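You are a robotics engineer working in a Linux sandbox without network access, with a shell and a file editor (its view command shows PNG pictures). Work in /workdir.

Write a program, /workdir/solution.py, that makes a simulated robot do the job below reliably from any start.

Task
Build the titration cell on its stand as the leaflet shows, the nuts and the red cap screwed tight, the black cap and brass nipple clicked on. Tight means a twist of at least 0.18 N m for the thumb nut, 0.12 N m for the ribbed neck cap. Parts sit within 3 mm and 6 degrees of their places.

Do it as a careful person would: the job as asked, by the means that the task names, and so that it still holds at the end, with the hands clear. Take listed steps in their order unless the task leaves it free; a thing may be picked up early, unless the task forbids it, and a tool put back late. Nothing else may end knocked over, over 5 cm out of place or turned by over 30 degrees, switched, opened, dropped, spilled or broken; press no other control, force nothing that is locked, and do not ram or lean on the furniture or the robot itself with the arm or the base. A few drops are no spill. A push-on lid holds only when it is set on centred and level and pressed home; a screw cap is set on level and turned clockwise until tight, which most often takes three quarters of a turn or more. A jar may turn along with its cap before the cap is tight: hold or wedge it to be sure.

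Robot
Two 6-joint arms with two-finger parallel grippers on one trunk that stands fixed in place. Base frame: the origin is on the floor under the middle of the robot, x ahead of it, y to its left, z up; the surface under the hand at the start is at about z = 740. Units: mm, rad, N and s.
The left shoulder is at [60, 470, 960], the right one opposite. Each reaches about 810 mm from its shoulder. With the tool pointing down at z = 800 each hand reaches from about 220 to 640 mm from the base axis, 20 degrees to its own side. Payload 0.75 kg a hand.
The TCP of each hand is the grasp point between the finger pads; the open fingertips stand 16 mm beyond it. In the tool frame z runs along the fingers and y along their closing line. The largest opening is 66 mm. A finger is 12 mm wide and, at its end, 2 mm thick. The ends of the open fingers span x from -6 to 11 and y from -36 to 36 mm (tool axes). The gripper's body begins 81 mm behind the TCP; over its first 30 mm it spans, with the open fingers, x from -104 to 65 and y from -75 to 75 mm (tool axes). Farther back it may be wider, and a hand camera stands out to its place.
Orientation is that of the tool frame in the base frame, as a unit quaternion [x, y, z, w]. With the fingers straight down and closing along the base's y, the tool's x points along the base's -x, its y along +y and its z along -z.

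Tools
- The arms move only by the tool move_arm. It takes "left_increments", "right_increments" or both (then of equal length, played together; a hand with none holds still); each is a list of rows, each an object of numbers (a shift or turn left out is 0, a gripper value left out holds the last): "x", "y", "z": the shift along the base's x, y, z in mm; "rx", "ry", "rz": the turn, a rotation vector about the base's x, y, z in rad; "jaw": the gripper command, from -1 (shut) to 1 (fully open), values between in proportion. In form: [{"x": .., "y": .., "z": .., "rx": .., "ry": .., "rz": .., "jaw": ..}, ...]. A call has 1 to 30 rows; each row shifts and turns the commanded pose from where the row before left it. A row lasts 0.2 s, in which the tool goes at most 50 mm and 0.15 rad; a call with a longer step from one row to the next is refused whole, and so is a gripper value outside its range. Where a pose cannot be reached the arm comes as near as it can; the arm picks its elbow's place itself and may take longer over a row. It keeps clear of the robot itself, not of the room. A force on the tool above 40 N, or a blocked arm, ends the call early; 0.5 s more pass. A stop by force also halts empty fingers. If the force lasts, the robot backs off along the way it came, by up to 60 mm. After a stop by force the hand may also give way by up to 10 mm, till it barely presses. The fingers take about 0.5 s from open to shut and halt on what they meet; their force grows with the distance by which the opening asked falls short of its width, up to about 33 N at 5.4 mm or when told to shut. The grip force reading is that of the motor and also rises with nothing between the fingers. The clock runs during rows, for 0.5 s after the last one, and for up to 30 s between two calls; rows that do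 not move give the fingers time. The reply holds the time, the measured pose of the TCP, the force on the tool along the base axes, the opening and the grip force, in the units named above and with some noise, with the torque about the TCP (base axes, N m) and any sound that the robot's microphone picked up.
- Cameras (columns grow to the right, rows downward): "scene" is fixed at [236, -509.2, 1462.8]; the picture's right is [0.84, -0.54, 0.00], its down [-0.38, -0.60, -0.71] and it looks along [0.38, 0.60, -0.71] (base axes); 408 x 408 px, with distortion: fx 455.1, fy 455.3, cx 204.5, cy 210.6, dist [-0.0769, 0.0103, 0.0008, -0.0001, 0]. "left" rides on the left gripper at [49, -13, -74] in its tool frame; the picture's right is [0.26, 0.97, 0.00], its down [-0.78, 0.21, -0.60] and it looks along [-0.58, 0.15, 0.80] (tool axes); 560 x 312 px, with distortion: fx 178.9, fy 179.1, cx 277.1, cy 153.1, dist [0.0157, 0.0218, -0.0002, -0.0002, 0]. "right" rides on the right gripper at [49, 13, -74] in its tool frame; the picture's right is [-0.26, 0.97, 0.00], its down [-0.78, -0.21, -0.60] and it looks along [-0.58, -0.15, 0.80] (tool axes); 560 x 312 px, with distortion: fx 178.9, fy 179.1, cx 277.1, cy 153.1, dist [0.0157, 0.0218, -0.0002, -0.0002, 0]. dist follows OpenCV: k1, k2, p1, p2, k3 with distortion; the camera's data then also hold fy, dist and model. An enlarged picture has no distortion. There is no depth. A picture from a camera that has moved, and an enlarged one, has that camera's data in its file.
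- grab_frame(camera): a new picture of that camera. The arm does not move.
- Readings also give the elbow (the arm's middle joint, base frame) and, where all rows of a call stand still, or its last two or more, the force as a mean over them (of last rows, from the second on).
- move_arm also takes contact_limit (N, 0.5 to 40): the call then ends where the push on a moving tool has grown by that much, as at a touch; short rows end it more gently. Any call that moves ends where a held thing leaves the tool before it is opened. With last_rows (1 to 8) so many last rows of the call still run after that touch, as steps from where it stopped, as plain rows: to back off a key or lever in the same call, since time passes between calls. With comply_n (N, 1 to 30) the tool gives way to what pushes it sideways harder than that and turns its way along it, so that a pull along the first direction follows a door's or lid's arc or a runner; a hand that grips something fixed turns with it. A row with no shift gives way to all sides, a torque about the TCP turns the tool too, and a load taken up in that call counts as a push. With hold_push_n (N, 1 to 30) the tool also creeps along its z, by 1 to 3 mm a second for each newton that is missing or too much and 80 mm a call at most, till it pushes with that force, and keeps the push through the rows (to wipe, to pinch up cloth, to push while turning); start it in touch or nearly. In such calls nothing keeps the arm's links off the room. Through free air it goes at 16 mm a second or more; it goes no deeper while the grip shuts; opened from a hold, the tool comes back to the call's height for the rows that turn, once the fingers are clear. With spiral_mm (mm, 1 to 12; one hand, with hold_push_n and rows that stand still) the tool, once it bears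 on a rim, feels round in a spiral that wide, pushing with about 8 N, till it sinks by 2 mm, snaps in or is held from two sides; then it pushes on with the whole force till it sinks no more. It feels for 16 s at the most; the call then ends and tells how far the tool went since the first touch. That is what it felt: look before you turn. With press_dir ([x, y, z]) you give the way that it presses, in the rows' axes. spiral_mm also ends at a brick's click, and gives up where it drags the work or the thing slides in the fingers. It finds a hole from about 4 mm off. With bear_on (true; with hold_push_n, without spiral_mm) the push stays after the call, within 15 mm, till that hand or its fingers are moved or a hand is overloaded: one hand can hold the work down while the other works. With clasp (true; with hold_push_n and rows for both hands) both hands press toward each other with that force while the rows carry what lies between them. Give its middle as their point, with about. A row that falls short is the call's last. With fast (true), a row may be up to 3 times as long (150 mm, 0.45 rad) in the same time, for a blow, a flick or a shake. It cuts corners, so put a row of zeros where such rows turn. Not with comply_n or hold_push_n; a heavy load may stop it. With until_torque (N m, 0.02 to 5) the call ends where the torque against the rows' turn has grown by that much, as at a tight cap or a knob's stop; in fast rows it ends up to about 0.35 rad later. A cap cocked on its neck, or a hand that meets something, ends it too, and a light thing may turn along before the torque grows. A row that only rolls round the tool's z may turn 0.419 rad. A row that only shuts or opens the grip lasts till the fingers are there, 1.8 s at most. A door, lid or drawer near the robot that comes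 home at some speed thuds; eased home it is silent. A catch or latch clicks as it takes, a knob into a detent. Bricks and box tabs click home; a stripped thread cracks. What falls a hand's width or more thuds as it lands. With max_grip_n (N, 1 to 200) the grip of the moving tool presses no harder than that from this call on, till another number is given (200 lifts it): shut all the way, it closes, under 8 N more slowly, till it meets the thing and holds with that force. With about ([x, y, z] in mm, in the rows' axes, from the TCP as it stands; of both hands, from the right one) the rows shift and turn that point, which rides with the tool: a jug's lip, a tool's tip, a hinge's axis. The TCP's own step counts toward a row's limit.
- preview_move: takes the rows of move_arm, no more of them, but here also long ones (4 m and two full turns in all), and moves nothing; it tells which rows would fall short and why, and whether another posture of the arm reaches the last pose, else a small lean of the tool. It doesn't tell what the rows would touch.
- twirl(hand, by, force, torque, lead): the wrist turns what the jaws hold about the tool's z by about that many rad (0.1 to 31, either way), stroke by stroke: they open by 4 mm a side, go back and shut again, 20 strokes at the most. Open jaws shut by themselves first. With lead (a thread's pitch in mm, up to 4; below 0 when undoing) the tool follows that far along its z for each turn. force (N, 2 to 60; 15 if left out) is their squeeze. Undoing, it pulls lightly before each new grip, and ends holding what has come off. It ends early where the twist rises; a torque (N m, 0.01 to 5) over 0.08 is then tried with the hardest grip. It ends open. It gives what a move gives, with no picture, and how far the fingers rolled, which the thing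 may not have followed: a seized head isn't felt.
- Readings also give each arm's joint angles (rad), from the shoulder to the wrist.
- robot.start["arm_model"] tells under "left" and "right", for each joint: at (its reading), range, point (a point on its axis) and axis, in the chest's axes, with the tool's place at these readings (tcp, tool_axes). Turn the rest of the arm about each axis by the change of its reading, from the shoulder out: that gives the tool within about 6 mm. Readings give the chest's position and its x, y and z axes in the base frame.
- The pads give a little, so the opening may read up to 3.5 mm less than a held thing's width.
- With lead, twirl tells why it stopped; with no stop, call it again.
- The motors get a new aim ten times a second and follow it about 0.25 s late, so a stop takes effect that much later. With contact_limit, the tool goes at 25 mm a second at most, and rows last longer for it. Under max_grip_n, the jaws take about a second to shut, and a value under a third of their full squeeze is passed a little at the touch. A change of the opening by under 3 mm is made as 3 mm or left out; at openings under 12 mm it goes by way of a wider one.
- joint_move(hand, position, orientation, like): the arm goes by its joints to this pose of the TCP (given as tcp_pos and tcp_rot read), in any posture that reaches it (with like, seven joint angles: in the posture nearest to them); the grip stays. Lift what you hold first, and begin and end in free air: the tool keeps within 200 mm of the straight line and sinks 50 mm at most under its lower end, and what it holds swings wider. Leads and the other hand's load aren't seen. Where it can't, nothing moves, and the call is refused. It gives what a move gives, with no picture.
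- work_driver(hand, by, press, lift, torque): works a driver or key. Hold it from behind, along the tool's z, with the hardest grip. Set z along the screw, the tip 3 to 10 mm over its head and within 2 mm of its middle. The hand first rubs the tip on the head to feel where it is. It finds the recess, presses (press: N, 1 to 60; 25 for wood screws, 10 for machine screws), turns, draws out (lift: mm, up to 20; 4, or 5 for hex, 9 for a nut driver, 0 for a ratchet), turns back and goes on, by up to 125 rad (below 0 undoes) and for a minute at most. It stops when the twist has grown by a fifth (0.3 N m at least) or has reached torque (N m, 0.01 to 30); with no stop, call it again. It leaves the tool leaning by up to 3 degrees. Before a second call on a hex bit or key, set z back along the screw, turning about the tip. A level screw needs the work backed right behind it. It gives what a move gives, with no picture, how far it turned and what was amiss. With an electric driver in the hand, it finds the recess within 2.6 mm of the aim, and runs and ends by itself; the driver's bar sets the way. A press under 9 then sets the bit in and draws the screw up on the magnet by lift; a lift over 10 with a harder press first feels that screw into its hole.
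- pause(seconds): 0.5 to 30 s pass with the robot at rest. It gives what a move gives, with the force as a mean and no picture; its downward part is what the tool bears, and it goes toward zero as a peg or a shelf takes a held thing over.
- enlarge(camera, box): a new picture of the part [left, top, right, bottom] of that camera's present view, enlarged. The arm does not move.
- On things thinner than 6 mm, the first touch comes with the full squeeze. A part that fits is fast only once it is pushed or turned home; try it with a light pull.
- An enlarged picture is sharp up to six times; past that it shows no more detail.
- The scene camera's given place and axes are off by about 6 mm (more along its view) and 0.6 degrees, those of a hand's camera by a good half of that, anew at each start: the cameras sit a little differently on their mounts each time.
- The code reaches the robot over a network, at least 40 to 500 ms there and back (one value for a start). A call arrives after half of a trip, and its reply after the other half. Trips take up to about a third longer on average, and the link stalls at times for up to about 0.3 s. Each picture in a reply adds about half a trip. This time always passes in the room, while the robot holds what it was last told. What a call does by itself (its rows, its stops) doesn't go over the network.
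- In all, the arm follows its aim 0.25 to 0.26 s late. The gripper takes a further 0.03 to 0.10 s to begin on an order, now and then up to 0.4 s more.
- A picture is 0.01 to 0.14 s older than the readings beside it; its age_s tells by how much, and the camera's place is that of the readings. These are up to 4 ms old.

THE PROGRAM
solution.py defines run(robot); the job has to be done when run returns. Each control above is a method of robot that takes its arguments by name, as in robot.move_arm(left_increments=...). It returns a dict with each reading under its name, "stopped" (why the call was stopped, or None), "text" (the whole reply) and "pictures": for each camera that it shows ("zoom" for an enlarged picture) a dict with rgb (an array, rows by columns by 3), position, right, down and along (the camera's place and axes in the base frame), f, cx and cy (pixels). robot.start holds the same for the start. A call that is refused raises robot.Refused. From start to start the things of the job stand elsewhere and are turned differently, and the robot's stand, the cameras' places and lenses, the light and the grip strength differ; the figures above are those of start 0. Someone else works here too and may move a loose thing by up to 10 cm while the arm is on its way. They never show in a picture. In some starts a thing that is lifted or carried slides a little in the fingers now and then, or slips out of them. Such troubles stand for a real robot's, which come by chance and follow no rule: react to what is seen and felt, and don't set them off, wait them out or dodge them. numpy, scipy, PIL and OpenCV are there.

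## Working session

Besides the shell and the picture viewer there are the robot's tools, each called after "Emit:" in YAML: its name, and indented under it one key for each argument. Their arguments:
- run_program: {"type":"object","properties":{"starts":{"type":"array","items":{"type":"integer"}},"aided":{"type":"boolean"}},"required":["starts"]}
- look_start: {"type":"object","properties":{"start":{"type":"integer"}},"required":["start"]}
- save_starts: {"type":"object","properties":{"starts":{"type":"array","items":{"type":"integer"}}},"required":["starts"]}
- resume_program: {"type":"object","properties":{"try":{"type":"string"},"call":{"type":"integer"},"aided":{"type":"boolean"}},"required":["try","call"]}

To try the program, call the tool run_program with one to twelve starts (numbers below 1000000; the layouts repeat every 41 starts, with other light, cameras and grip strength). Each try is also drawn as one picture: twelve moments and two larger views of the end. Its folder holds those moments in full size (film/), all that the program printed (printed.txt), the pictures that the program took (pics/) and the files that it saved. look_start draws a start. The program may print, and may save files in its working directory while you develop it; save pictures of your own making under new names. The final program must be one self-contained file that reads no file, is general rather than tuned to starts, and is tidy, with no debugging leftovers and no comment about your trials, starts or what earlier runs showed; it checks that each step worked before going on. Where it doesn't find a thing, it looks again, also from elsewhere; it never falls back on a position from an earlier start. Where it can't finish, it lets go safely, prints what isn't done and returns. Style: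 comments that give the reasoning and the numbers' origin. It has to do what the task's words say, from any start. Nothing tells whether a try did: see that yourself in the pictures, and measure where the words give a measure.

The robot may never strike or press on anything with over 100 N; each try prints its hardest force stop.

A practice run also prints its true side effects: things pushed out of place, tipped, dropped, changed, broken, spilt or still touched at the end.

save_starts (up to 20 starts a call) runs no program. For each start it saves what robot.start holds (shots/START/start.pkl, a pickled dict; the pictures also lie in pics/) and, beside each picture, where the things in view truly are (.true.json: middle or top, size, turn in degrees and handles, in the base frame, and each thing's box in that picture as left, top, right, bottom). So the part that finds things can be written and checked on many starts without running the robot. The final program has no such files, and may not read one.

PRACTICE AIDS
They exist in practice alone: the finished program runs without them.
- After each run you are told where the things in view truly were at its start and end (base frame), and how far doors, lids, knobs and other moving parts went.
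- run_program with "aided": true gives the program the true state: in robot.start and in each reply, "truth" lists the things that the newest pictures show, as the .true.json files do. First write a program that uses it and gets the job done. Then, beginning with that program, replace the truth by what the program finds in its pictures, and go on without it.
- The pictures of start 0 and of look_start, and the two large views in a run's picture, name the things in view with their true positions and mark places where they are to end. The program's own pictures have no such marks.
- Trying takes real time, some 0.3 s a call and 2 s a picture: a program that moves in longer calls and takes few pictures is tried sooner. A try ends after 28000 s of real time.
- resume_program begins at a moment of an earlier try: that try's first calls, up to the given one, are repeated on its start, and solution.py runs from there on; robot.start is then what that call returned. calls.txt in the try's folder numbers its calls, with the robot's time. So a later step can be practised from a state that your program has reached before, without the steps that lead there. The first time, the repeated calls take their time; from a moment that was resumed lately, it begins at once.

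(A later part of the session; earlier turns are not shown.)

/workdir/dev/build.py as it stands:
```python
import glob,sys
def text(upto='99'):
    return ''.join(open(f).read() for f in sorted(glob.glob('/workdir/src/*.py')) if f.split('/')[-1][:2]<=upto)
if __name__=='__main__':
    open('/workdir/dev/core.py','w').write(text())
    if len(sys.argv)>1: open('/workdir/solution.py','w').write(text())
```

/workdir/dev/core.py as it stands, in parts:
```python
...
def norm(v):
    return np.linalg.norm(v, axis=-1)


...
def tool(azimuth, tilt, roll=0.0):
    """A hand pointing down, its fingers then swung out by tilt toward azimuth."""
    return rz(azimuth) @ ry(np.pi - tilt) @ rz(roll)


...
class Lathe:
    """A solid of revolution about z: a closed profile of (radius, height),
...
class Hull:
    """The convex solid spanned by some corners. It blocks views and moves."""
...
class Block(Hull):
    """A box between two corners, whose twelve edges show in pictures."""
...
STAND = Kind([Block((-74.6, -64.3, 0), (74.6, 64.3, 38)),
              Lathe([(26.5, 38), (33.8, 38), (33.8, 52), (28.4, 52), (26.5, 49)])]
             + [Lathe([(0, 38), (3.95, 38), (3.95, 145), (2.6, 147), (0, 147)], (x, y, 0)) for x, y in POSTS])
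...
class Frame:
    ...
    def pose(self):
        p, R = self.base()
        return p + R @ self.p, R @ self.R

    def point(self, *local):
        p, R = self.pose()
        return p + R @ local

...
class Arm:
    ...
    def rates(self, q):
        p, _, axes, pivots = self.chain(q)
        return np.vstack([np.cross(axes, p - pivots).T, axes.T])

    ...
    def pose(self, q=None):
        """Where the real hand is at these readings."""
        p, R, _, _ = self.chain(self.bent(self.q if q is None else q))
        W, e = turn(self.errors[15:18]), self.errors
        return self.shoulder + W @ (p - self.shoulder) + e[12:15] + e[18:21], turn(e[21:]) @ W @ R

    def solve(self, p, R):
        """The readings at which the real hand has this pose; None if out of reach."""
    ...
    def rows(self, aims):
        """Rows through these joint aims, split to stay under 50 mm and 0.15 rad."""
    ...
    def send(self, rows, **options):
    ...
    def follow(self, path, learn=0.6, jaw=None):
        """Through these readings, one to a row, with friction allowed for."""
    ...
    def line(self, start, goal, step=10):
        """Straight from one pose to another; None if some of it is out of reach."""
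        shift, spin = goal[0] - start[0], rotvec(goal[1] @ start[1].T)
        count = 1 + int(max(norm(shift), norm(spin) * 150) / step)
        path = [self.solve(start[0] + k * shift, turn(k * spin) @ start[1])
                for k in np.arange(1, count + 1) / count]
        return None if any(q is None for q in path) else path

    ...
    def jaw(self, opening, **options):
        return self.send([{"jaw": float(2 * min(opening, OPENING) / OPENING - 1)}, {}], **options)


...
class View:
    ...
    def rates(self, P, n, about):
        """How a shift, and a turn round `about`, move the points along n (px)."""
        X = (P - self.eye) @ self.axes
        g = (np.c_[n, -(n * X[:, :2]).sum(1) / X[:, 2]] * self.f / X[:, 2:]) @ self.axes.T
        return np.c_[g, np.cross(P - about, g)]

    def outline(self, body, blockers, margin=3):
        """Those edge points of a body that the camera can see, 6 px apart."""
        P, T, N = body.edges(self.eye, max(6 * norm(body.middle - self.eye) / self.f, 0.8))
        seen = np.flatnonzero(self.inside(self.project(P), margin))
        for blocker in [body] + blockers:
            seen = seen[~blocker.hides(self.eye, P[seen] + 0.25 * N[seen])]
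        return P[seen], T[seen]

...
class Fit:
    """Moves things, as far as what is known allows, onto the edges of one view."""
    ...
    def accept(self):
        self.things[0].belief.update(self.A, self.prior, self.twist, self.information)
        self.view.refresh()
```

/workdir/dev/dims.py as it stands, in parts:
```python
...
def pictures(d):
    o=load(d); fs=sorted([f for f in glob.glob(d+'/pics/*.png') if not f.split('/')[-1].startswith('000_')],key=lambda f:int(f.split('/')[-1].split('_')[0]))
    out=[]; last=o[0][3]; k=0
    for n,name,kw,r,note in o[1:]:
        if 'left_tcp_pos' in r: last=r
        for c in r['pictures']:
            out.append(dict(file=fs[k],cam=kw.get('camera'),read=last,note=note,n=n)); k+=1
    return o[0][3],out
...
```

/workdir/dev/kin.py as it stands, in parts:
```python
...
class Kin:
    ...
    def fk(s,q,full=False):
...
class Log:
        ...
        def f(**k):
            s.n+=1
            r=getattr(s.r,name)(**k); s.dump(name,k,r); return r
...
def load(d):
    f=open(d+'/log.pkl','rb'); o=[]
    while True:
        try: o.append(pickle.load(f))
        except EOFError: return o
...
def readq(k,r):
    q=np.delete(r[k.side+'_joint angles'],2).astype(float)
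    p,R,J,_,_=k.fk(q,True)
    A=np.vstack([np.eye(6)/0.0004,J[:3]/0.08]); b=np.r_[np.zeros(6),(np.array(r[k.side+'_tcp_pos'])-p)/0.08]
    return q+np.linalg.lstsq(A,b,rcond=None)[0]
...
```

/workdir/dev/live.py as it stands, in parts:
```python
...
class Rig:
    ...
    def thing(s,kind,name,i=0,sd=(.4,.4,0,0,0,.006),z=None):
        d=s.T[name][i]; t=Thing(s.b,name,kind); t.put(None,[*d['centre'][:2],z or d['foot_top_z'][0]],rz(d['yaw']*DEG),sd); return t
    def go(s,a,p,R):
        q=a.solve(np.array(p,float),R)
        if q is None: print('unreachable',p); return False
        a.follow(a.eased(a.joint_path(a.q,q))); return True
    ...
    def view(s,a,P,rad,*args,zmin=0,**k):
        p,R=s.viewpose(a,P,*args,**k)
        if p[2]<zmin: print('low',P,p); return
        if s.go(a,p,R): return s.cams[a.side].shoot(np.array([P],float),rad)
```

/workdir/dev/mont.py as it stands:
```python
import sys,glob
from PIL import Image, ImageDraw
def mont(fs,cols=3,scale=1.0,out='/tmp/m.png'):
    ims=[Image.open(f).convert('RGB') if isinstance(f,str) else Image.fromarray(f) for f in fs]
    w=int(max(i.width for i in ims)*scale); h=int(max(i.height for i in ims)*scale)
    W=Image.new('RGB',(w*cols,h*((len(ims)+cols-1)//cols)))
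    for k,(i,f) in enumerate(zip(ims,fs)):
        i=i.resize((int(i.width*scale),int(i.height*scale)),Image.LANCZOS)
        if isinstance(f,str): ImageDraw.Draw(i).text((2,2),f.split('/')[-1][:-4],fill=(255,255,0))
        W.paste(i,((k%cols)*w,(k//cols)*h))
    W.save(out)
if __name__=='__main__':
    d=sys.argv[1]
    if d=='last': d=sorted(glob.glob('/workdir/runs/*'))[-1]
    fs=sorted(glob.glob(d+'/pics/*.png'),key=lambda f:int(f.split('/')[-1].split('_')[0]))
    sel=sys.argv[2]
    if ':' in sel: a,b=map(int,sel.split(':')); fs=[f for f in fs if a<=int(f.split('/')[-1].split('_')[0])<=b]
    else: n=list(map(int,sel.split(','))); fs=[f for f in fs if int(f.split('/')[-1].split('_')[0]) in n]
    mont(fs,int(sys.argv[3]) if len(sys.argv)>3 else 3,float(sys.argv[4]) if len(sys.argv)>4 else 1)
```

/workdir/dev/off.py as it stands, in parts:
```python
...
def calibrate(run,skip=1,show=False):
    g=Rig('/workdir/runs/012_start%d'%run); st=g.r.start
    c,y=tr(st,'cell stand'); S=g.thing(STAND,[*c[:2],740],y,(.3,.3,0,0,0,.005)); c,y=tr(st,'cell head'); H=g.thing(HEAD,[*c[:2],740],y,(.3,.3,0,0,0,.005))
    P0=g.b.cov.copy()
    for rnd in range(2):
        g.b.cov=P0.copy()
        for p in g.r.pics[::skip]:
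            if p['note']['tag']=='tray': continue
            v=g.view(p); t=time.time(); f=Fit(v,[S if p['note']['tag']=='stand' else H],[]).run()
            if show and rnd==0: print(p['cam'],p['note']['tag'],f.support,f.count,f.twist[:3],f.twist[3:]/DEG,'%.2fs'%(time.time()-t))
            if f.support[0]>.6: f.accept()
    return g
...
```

View /tmp/m.png

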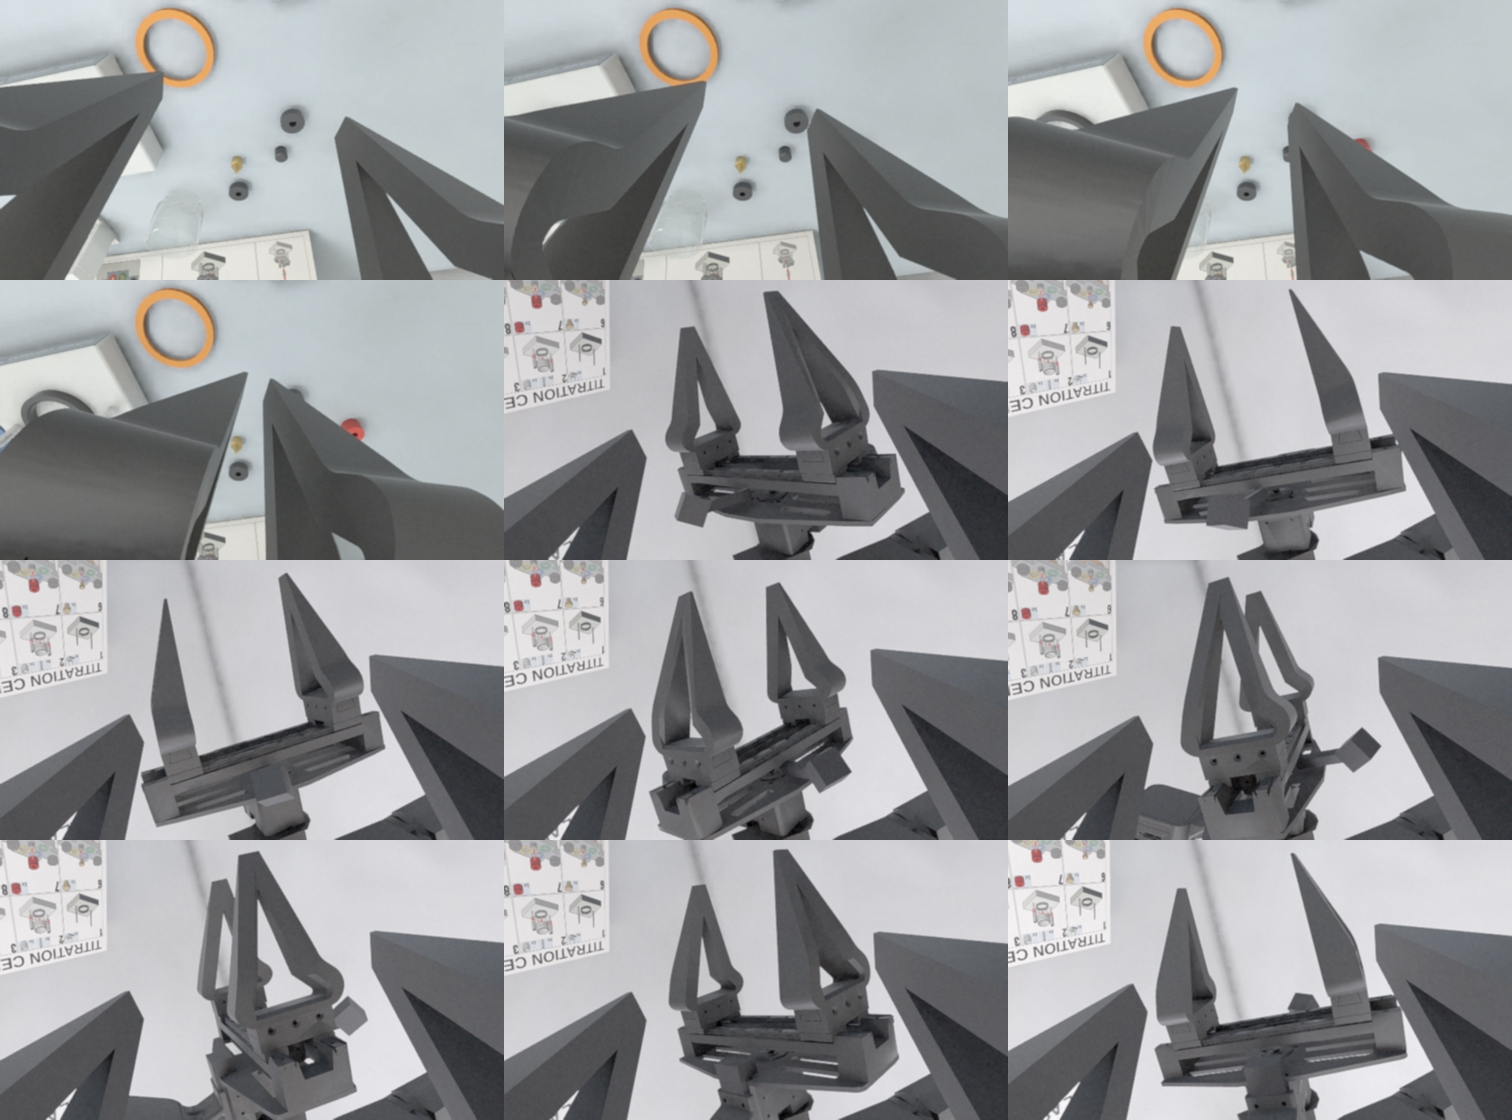

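```bash
cd /workdir; cat > /tmp/a.py <<'E'
import sys; sys.path.insert(0,'/workdir/dev')
from off import *
import kin,glob
L=kin.load('/workdir/runs/018_start0'); st=L[0][3]
print(np.array(st['arm_model']['left']['range']).T, np.array(st['arm_model']['right']['range']).T)
print(L[10][1],L[10][3]['text'][:900]); print(list(L[10][3].keys()))
for d in sorted(glob.glob('/workdir/runs/0*'))[2:]:
    try: L=kin.load(d)
    except Exception as e: continue
    X=[];Y=[]
    for side in('left','right'):
        k=kin.Kin(side,L[0][3])
        for n,name,a,r,note in L:
            if name=='move_arm' and side+'_increments' in a and side+'_qc' in note and not r['stopped']:
                q=kin.readq(k,r); J=k.fk(q,True)[2]; J[:3]/=1000
                Y.append(J.T@np.r_[r[side+'_ft_force'],r[side+'_torque']]); X.append(note[side+'_qc']-q)
    if len(X)>30:
        X,Y=np.array(X),np.array(Y); ok=abs(X).max(1)<.15
        print(d[-10:],len(X),[ '%.1f(%.2f)'%(np.polyfit(X[ok,i],Y[ok,i],1)[0],np.corrcoef(X[ok,i],Y[ok,i])[0,1]) for i in range(6)])
E
python3 /tmp/a.py
```

```text
[[-3.05 -1.82  0.    0.03 -3.05 -1.83 -3.05]
 [ 3.05  1.22  0.    3.11  3.05  2.2   3.05]] [[-3.05 -1.82  0.    0.03 -3.05 -1.83 -3.05]
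 [ 3.05  1.22  0.    3.11  3.05  2.2   3.05]]
enlarge 2.68 times; it has an f, cx and cy of its own
['stopped', 'text', '2.68 times; it has an f, cx and cy of its own', 'truth', 'pictures']
004_start0 132 ['-11.6(-0.10)', '-11.8(-0.21)', '-80.3(-0.59)', '0.2(0.02)', '-35.5(-0.35)', '-0.2(-0.06)']
004_start1 132 ['-17.1(-0.15)', '-7.6(-0.15)', '-77.8(-0.51)', '-0.8(-0.08)', '-48.6(-0.44)', '-0.1(-0.04)']
005_start1 87 ['-14.1(-0.15)', '-3.3(-0.09)', '-66.8(-0.44)', '-2.3(-0.17)', '-54.3(-0.52)', '-1.8(-0.36)']
006_start1 72 ['-32.5(-0.09)', '47.2(0.30)', '-31.2(-0.14)', '-1.5(-0.07)', '-76.8(-0.61)', '-0.6(-0.14)']
007_start1 192 ['-16.2(-0.11)', '5.8(0.03)', '12.7(0.11)', '-0.9(-0.05)', '-36.7(-0.30)', '-0.8(-0.14)']
008_start1 108 ['6.0(0.28)', '-23.9(-0.22)', '9.4(0.17)', '-0.9(-0.26)', '-1.4(-0.06)', '-0.3(-0.31)']
012_start0 86 ['-12.8(-0.15)', '4.7(0.14)', '-154.9(-0.80)', '7.9(0.32)', '71.2(0.36)', '-0.6(-0.11)']
012_start1 88 ['-4.5(-0.06)', '9.0(0.29)', '-113.3(-0.75)', '2.1(0.11)', '56.5(0.37)', '-0.6(-0.16)']
012_start2 87 ['-21.2(-0.23)', '8.7(0.30)', '-118.5(-0.78)', '5.3(0.24)', '81.8(0.47)', '0.5(0.12)']
012_start3 87 ['-29.6(-0.31)', '5.0(0.18)', '-129.0(-0.83)', '0.1(0.00)', '63.7(0.46)', '0.2(0.05)']
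013_start0 192 ['-14.8(-0.11)', '-12.4(-0.33)', '-93.7(-0.53)', '-4.3(-0.17)', '43.4(0.24)', '-0.3(-0.06)']
013_start2 192 ['-25.9(-0.20)', '-10.2(-0.28)', '-107.5(-0.64)', '-1.5(-0.06)', '69.0(0.39)', '-1.1(-0.18)']
016_start0 60 ['49.2(0.23)', '-49.6(-0.32)', '-2.7(-0.02)', '-17.5(-0.40)', '-12.3(-0.13)', '-0.3(-0.06)']
```

```bash
cd /workdir; cat > solution.py <<'E'
import sys; sys.path.insert(0,'/workdir/dev')
from live import *
def run(robot):
    g=Rig(robot); L,R=g.L,g.R; S=g.thing(STAND,'cell stand'); np.set_printoptions(precision=1,suppress=True,linewidth=200)
    def park(a): g.go(a,[330,-a.sign*330,1010],tool(a.sign*.5,0.2))
    park(R); a=L
    for tilt,daz,roll in ((.1,0,0),(.7,-.4,.5),(.6,.4,-.6),(.3,.3,1.2)):
        v=g.view(a,S.point(0,0,60),95,tilt,290,daz,roll,zmin=930)
        if v: f=Fit(v,[S],[]).run(); f.accept()
    Rt=tool(-.9,.3); P=np.array([300,130,760.])
    L.jaw(0); g.go(L,P+[0,0,160],Rt); L.follow(L.line(L.pose(),(P+[0,0,15],Rt),20))
    X=[];Y=[]
    def rep(r,tag):
        J=L.rates(L.q); J[:3]/=1000; t=J.T@np.r_[r['left_ft_force'],r['left_torque']]; X.append(L.aim-L.q); Y.append(t)
        print(tag,L.pose()[0],np.array(r['left_ft_force']),(L.aim-L.q)*1000,(t*10).round(1))
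    for dz in (5,0,-5,-10,-20,-40,-60):
        rep(L.follow([L.solve(P+[0,0,dz],Rt)]*2,learn=0),dz)
    base=L.aim.copy()
    for j,d in ((0,.01),(0,-.01),(3,.04),(3,-.04),(4,.04),(4,-.04),(5,.05),(5,-.05),(2,.02),(2,-.02)):
        rep(L.send(L.rows([base+np.eye(6)[j]*d]*2)),'j%d'%j)
    X,Y=np.array(X),np.array(Y); print(['%.1f(%.2f)'%(np.polyfit(X[:,i],Y[:,i],1)[0],np.corrcoef(X[:,i],Y[:,i])[0,1]) for i in range(6)])
    g.go(L,P+[0,0,60],Rt)
E
python3 dev/build.py
```

```text
(no output)
```

Emit:
run_program:
  starts: [0]
  aided: true

```text
start 0: the program ran to its end; ended at 60 s after 36 calls; force stops 3, the hardest at 49 N; side effects: none; picture: runs/019_start0/film.png
truly, at the start (base frame, mm): cell stand middle [466.0, 80.0, 813.0], turned -92.0 degrees; cell cup middle [625.0, 138.0, 777.0], turned -81.0 degrees; cell gasket middle [417.0, 219.0, 745.0], turned -93.0 degrees; cell head middle [359.0, 355.0, 754.0], turned -86.0 degrees; spacer middle [514.0, -58.0, 784.0], turned -90.0 degrees; spacer middle [514.0, -113.0, 784.0], turned -90.0 degrees; small stir bar middle [514.0, -168.0, 756.0], turned -90.0 degrees; joint sleeve middle [459.0, -58.0, 754.0], turned -90.0 degrees; joint sleeve middle [459.0, -113.0, 754.0], turned -90.0 degrees; joint sleeve middle [459.0, -168.0, 754.0], turned -90.0 degrees; septum plug middle [459.0, -223.0, 751.0], turned -90.0 degrees; generator electrode middle [653.0, -80.0, 806.0], turned -90.0 degrees; indicator electrode middle [653.0, -180.0, 810.0], turned -90.0 degrees; gas inlet middle [653.0, -30.0, 807.0], turned -90.0 degrees; bead tube middle [653.0, -130.0, 848.0], turned -90.0 degrees; vent stopper middle [514.0, -223.0, 754.0], turned -90.0 degrees
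truly, at the end (base frame, mm): cell stand middle [466.0, 80.0, 813.0], turned -92.0 degrees; cell cup middle [625.0, 138.0, 777.0], turned -81.0 degrees; cell gasket middle [417.0, 219.0, 745.0], turned -93.0 degrees; cell head middle [359.0, 355.0, 754.0], turned -86.0 degrees; spacer middle [514.0, -58.0, 784.0], turned -90.0 degrees; spacer middle [514.0, -113.0, 784.0], turned -90.0 degrees; small stir bar middle [514.0, -168.0, 756.0], turned -90.0 degrees; joint sleeve middle [459.0, -58.0, 754.0], turned -90.0 degrees; joint sleeve middle [459.0, -168.0, 754.0], turned -90.0 degrees; septum plug middle [459.0, -223.0, 751.0], turned -90.0 degrees; generator electrode middle [653.0, -80.0, 806.0], turned -90.0 degrees; indicator electrode middle [653.0, -180.0, 810.0], turned -90.0 degrees; gas inlet middle [653.0, -30.0, 807.0], turned -90.0 degrees; bead tube middle [653.0, -130.0, 848.0], turned -90.0 degrees; vent stopper middle [514.0, -223.0, 754.0], turned -90.0 degrees; thumb nut middle [617.0, 226.0, 748.0], turned -121.0 degrees
8.   2.3] [ 2.8 -3.5  9.2  1.   5.6  0.4]
0 [299.9 130.8 758.8] [ 0.8 -0.8  2.4] [-2.2 -7.7  6.9  4.6 -9.2 -3.8] [ -0.6 -11.1  -9.2  -0.6  -2.4  -0.4]
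-5 [300.2 130.7 758.7] [-5.4  7.7 22.7] [-0.8  7.8 -0.5 -0.9 -7.5 13. ] [  0.2 -70.7  -4.9  -0.8   9.   -0.8]
-10 [300.2 130.5 758.7] [-13.4  20.1  28.2] [ -0.5  21.9 -18.2  19.2 -20.8 -20.1] [ -4.  -62.7  48.9   0.3  35.    0.3]
halt stopped in row 2 (left hand): the force on the tool passed its limit at 49 N (the readings are from after the stop); the commanded pose is now the measured one left [ 1.   0.5  2.1 -0.1  0.3  0.2]
-20 [300.1 128.2 759.5] [-9.2 14.2 21.6] [ -1.1  -4.3 -10.   -4.6  -4.9   2.1] [ -3.  -50.7  30.9   0.   24.5  -0.1]
halt stopped in row 2 (left hand): the force on the tool passed its limit at 49 N (the readings are from after the stop); the commanded pose is now the measured one left [ 1.   0.5  2.1 -0.1  0.3  0.2]
-40 [300.8 127.2 759.3] [-0.5  1.8  5.9] [ -1.9  -4.2 -12.   -1.6  -2.4  -0.9] [ -2.6 -20.6  -5.1  -0.3   0.3  -0. ]
halt stopped in row 2 (left hand): the force on the tool passed its limit at 44 N (the readings are from after the stop); the commanded pose is now the measured one left [ 1.   0.5  2.1 -0.1  0.3  0.1]
-60 [301.5 126.  759.1] [-2.5  3.   5.9] [ -2.1  -4.4 -11.5 -10.9  -4.1  14.4] [  1.6 -16.8   3.8   0.    3.7  -0.3]
j0 [300.4 124.3 759.4] [-1.7  1.9  1.1] [  3.4  -4.6 -10.2  -8.9  -2.4  10.4] [1.  1.5 9.6 0.3 5.  0.1]
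j0 [305.8 127.5 759.7] [-0.5  2.3  2. ] [ -4.9  -4.7  -9.5  17.1  -2.1 -17.6] [-3.8 -3.6  5.4 -0.6  3.5 -0.2]
j3 [302.1 124.6 759.5] [-1.9  2.5  1.4] [ 1.7 -5.3 -9.  -5.9  0.2  7.4] [ 0.7  0.2 10.4 -0.2  4.9 -0.3]
j3 [305.9 126.5 759.7] [-0.1  2.   1.3] [ 1.2 -5.7 -8.6  2.   0.  -3.6] [-4.4 -2.8  3.8 -0.5  1.9 -0. ]
j4 [303.4 128.6 758.9] [ 2.7 -2.5  5.5] [  1.5  -5.7  -5.5  10.   17.3 -10.6] [ -2.7 -32.  -30.   -1.1 -11.6  -0.2]
j4 [308.5 118.  763. ] [0.1 0.4 0.7] [ 1.8 -5.9 -3.9  1.1 -3.9 -3.6] [-2.  -1.1  0.9  0.2  1.5  0.4]
j5 [306.1 123.5 760.9] [-0.2 -0.1  0.8] [ 1.5 -5.7 -4.3 12.   4.9 -3.6] [ 1.7 -4.6 -2.9 -0.8 -1.7 -0.8]
j5 [304.9 124.8 760.1] [-1.2  1.2  1.7] [ 1.6 -6.4 -4.   1.  -3.9 -0.6] [ 1.7 -4.4  2.8 -0.4  1.4 -0.6]
j2 [303.8 126.6 758.9] [ 2.6 -3.6  6.6] [  0.3  -6.5  10.3  15.1  -2.2 -11.6] [ -0.3 -35.6 -33.4  -0.2 -11.3   0.3]
j2 [309.1 118.9 764.1] [-1.6  2.6  1.3] [ 2.6 -6.1 -6.4 -6.1 -6.6  7.4] [-1.5  0.4 10.1  0.4  4.9  0.4]
['3.7(0.04)', '-229.9(-0.71)', '-202.8(-0.73)', '-2.1(-0.36)', '-104.7(-0.71)', '-0.8(-0.21)']
```

```bash
cd /workdir; cat > src/20_parts.py <<'E'


def skin(solid, step):
    """Points about `step` apart on a solid's surface."""
    found = []
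    if isinstance(solid, Lathe):
        for corner, side in zip(solid.profile, solid.sides):
            for r, z in np.linspace(corner, corner + side, 2 + int(norm(side) / step))[1:]:
                a = np.linspace(0, 2 * np.pi, 1 + int(2 * np.pi * r / step), endpoint=False)
                found.append(solid.at + np.c_[r * np.cos(a), r * np.sin(a), z + 0 * a])
        return np.vstack(found)
    for triangle in solid.corners[solid.mesh.simplices]:
        n = 1 + int(2 * norm(triangle - triangle[[1, 2, 0]]).max() / step)
        found.append(np.array([(i, j, n - i - j) for i in range(n + 1) for j in range(n + 1 - i)]) / n @ triangle)
    P = np.vstack(found)
    return np.vstack([solid.corners, P[np.unique((P // step).astype(int), axis=0, return_index=True)[1]]])


# ----------------------------------------------------------------------------
# The parts. Their sizes were measured by fitting outlines to enlarged pictures.
# A part's origin lies on its axis, in the face that bears it when it is fitted.
# ----------------------------------------------------------------------------

TABLE = 740.0


class Kind:
    """What is alike in all things of one sort.

    band: the heights between which the fingers may take it.
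    width: its thickness there.
    hold: where that is; `wall` is the radius of a wall taken between the fingers.
    """

    def __init__(self, solids, band=None, width=0.0, hold=(0, 0), wall=0.0):
        self.solids, self.band, self.width, self.wall = solids, band, width, wall
        self.hold = np.array([*hold, 0.0])
        self.round = len(solids) < 3
        corners = np.vstack([s.corners for s in solids])
        self.foot, self.top = corners[:, 2].min(), corners[:, 2].max()
        self.radius = norm(corners[:, :2]).max() / (2 ** 0.5 if self.round else 1)
        self.skin = np.vstack([skin(s, 3 + self.radius / 15) for s in solids])


def tube(bore, outside, low, high, **options):
    return Lathe([(bore, low), (outside, low), (outside, high), (bore, high)], **options)


def rod(*outline, **options):
    """A solid through these (radius, height) corners, from the bottom up."""
    return Lathe([(0, outline[0][1]), *outline, (0, outline[-1][1])], **options)


def mark(radius, height, x, y):
    """A circle that shows on a face."""
    return Lathe([(0, height - 0.1), (radius, height), (0, height)], (x, y, 0), glass=True)


PORTS = {"green": (-16.5, -16.5), "yellow": (16.5, 16.5), "blue": (-16.5, 16.5)}
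NECK = (16.5, -16.5)
POSTS = ((-55, 0), (55, 0))

STAND = Kind([Block((-74.6, -64.3, 0), (74.6, 64.3, 38)),
              Lathe([(26.5, 38), (33.8, 38), (33.8, 52), (28.4, 52), (26.5, 49)])]
             + [rod((3.95, 38), (3.95, 145), (2.6, 147), at=(*at, 0)) for at in POSTS])
TRAY = Kind([Block((-105.4, -52.4, 0), (110, 47.9, 10))])
RACK = Kind([Block((-105, -20, 78), (105, 20, 89.7)), Block((-105, -35, 0), (105, 35, 7)),
             Block((-105, -20, 7), (-97, 20, 78)), Block((97, -20, 7), (105, 20, 78))])
TRAY.round = False

HEAD = Kind([Block((-37, -37, 0), (37, 37, 14)), Block((37, -17, 0), (71, 17, 14)),
             Block((-71, -17, 0), (-37, 17, 14)), tube(5.3, 7.5, 14, 28, at=(*NECK, 0), plain=(0,))]
            + [mark(4.6, 14, *at) for at in POSTS]
            + [mark(r, 14, *at) for at in PORTS.values() for r in (8.63, 14.45)],
            band=(16.5, 28), width=15.5, hold=NECK)
CUP = Kind([Lathe([(0, 0), (25, 0), (25, 16), (33, 28), (33, 74.6), (31, 74.6), (31, 29), (23, 17), (23, 3), (0, 3)],
                  glass=True, plain=(2, 3, 5, 6, 7, 8), lines=[(33, z) for z in (34.5, 46.5, 58.5)])],
           band=(60, 74.6), width=2.5, wall=32)
GASKET = Kind([Lathe([(35.2, -6), (37.4, -6), (37.4, 3.9), (30.2, 3.9), (30.2, 0), (35.2, 0)])],
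              band=(-3.5, 3.9), width=7.2, wall=33.8)
SPACER = Kind([Lathe([(4.4, 0), (8.92, 0), (8.92, 79.3), (6.2, 79.3), (4.4, 77)])], band=(52, 75), width=17.8)
STIR_BAR = Kind([rod((2.5, 0), (4.05, 2), (4.05, 23), (2.5, 25), plain=(2, 3))], band=(15, 23), width=8.1)
NUT = Kind([Lathe([(4.3, 0), (8.3, 0), (8.3, 4.9), (13.8, 4.9), (13.8, 15.7), (4.3, 15.7)])],
           band=(5, 15.7), width=27.6)
SEPTUM = Kind([rod((4.8, -9.6), (4.8, 0), (7.55, 0), (7.55, 5.1))], band=(0, 5.1), width=15.1)
RED_CAP = Kind([Lathe([(8.3, 0), (12.43, 0), (12.43, 19.9), (4.4, 19.9), (4.4, 17), (8.3, 17)])],
               band=(8, 19.9), width=24.8)
SLEEVE = Kind([Lathe([(5.55, -12.5), (8.2, -12.5), (8.2, 0), (10.44, 0), (10.44, 8.5), (7.3, 8.5), (5.55, 6.5)])],
              band=(1.5, 8.5), width=20.9)
GAS_INLET = Kind([rod((8.86, 0), (8.86, 19.7), (3.96, 19.7), (3.96, 27), (3, 28)),
                  rod((2.5, -74), (2.5, -25), (4.8, -20), (4.8, 0))], band=(6, 19.7), width=17.7)
INDICATOR = Kind([rod((8.9, 0), (8.9, 23.8), (3.96, 23.8), (3.96, 31), (3, 32)),
                  rod((3, -72), (4.8, -70), (4.8, 0), glass=True)], band=(8, 23.8), width=17.8)
GENERATOR = Kind([Lathe([(0, 0), (9.41, 0), (9.41, 27), (6.22, 27), (5.04, 25.8), (5.04, 14), (0, 14)],
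                        lines=[(9.41, 13.5)]),
                  rod((3, -74), (4.8, -72), (4.8, 0), glass=True)], band=(10, 27), width=18.8)
NIPPLE = Kind([Lathe([(4.2, 0), (7.48, 0), (7.48, 12.7), (2.9, 12.7), (2.9, 20), (2.2, 25.1), (0, 25.1), (0, 9),
                      (4.2, 9)], plain=(4,), lines=[(7.48, 8.6)])], band=(3, 12.7), width=15)
BLACK_CAP = Kind([Lathe([(4.2, 0), (7.97, 0), (7.97, 14.9), (6, 17), (0, 17), (0, 9), (4.2, 9)],
                        lines=[(7.97, 9.2)])], band=(3.5, 14.9), width=15.9)
BEAD_TUBE = Kind([rod((4.6, -11), (4.6, 0), (9, 0), (10.5, 2.8), (10.5, 33), (8, 37.2), plain=(4, 5)),
                  tube(5.5, 8, 37.2, 47.3, glass=True)], band=(14, 32), width=21)
STOPPER = Kind([rod((4.8, -10), (4.8, 0), (7.87, 0), (7.87, 11.2))], band=(2, 11.2), width=15.7)

# The gripper in the tool's axes, carved from pictures of it. A finger's y
# counts from its inner face.
FINGER = Hull([(x, y, z) for z, xs, ys in (
    (16, (-1.5, 8.5), (0, 2)), (0, (-8, 12.5), (0, 8.5)), (-30, (-21, 22), (2, 22)),
    (-48, (-28, 30), (4, 25.5)), (-70, (-21, 22), (5, 27))) for x in xs for y in ys])
PALM = [Hull([(i * x, j * y, z) for x, y in ((22, 75), (38, 30)) for i in (1, -1) for j in (1, -1)
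              for z in (-70, -106)]),
        Block((-38, -32, -200), (38, 32, -106), drawn=False)]
CAMERA_BLOCK = Block((40, -24, -92), (63, 24, -68), drawn=False)
FINGER_SKIN = np.vstack([(P := skin(FINGER, 2.5))[P[:, 2] > -5], (P := skin(FINGER, 6))[P[:, 2] <= -5]])
PALM_SKIN = np.vstack([skin(solid, 9) for solid in (*PALM, CAMERA_BLOCK)])
LINK_RADIUS = 45
E
python3 - <<'E'
import sys; sys.path.insert(0,'/workdir/dev')
import time; t=time.time()
from off import *
print(time.time()-t,len(FINGER_SKIN),len(PALM_SKIN),[len(k.skin) for k in (STAND,HEAD,CUP,GASKET,SPACER,GENERATOR,NUT)])
E
python3 dev/mont.py runs/010_start0 0:400 6 .45; ls runs/010_start0/pics | wc -l; ls runs/011_start0/pics | wc -l
```

```text
0.7245347499847412 494 1040 [818, 542, 1309, 361, 591, 458, 235]
36
40
```

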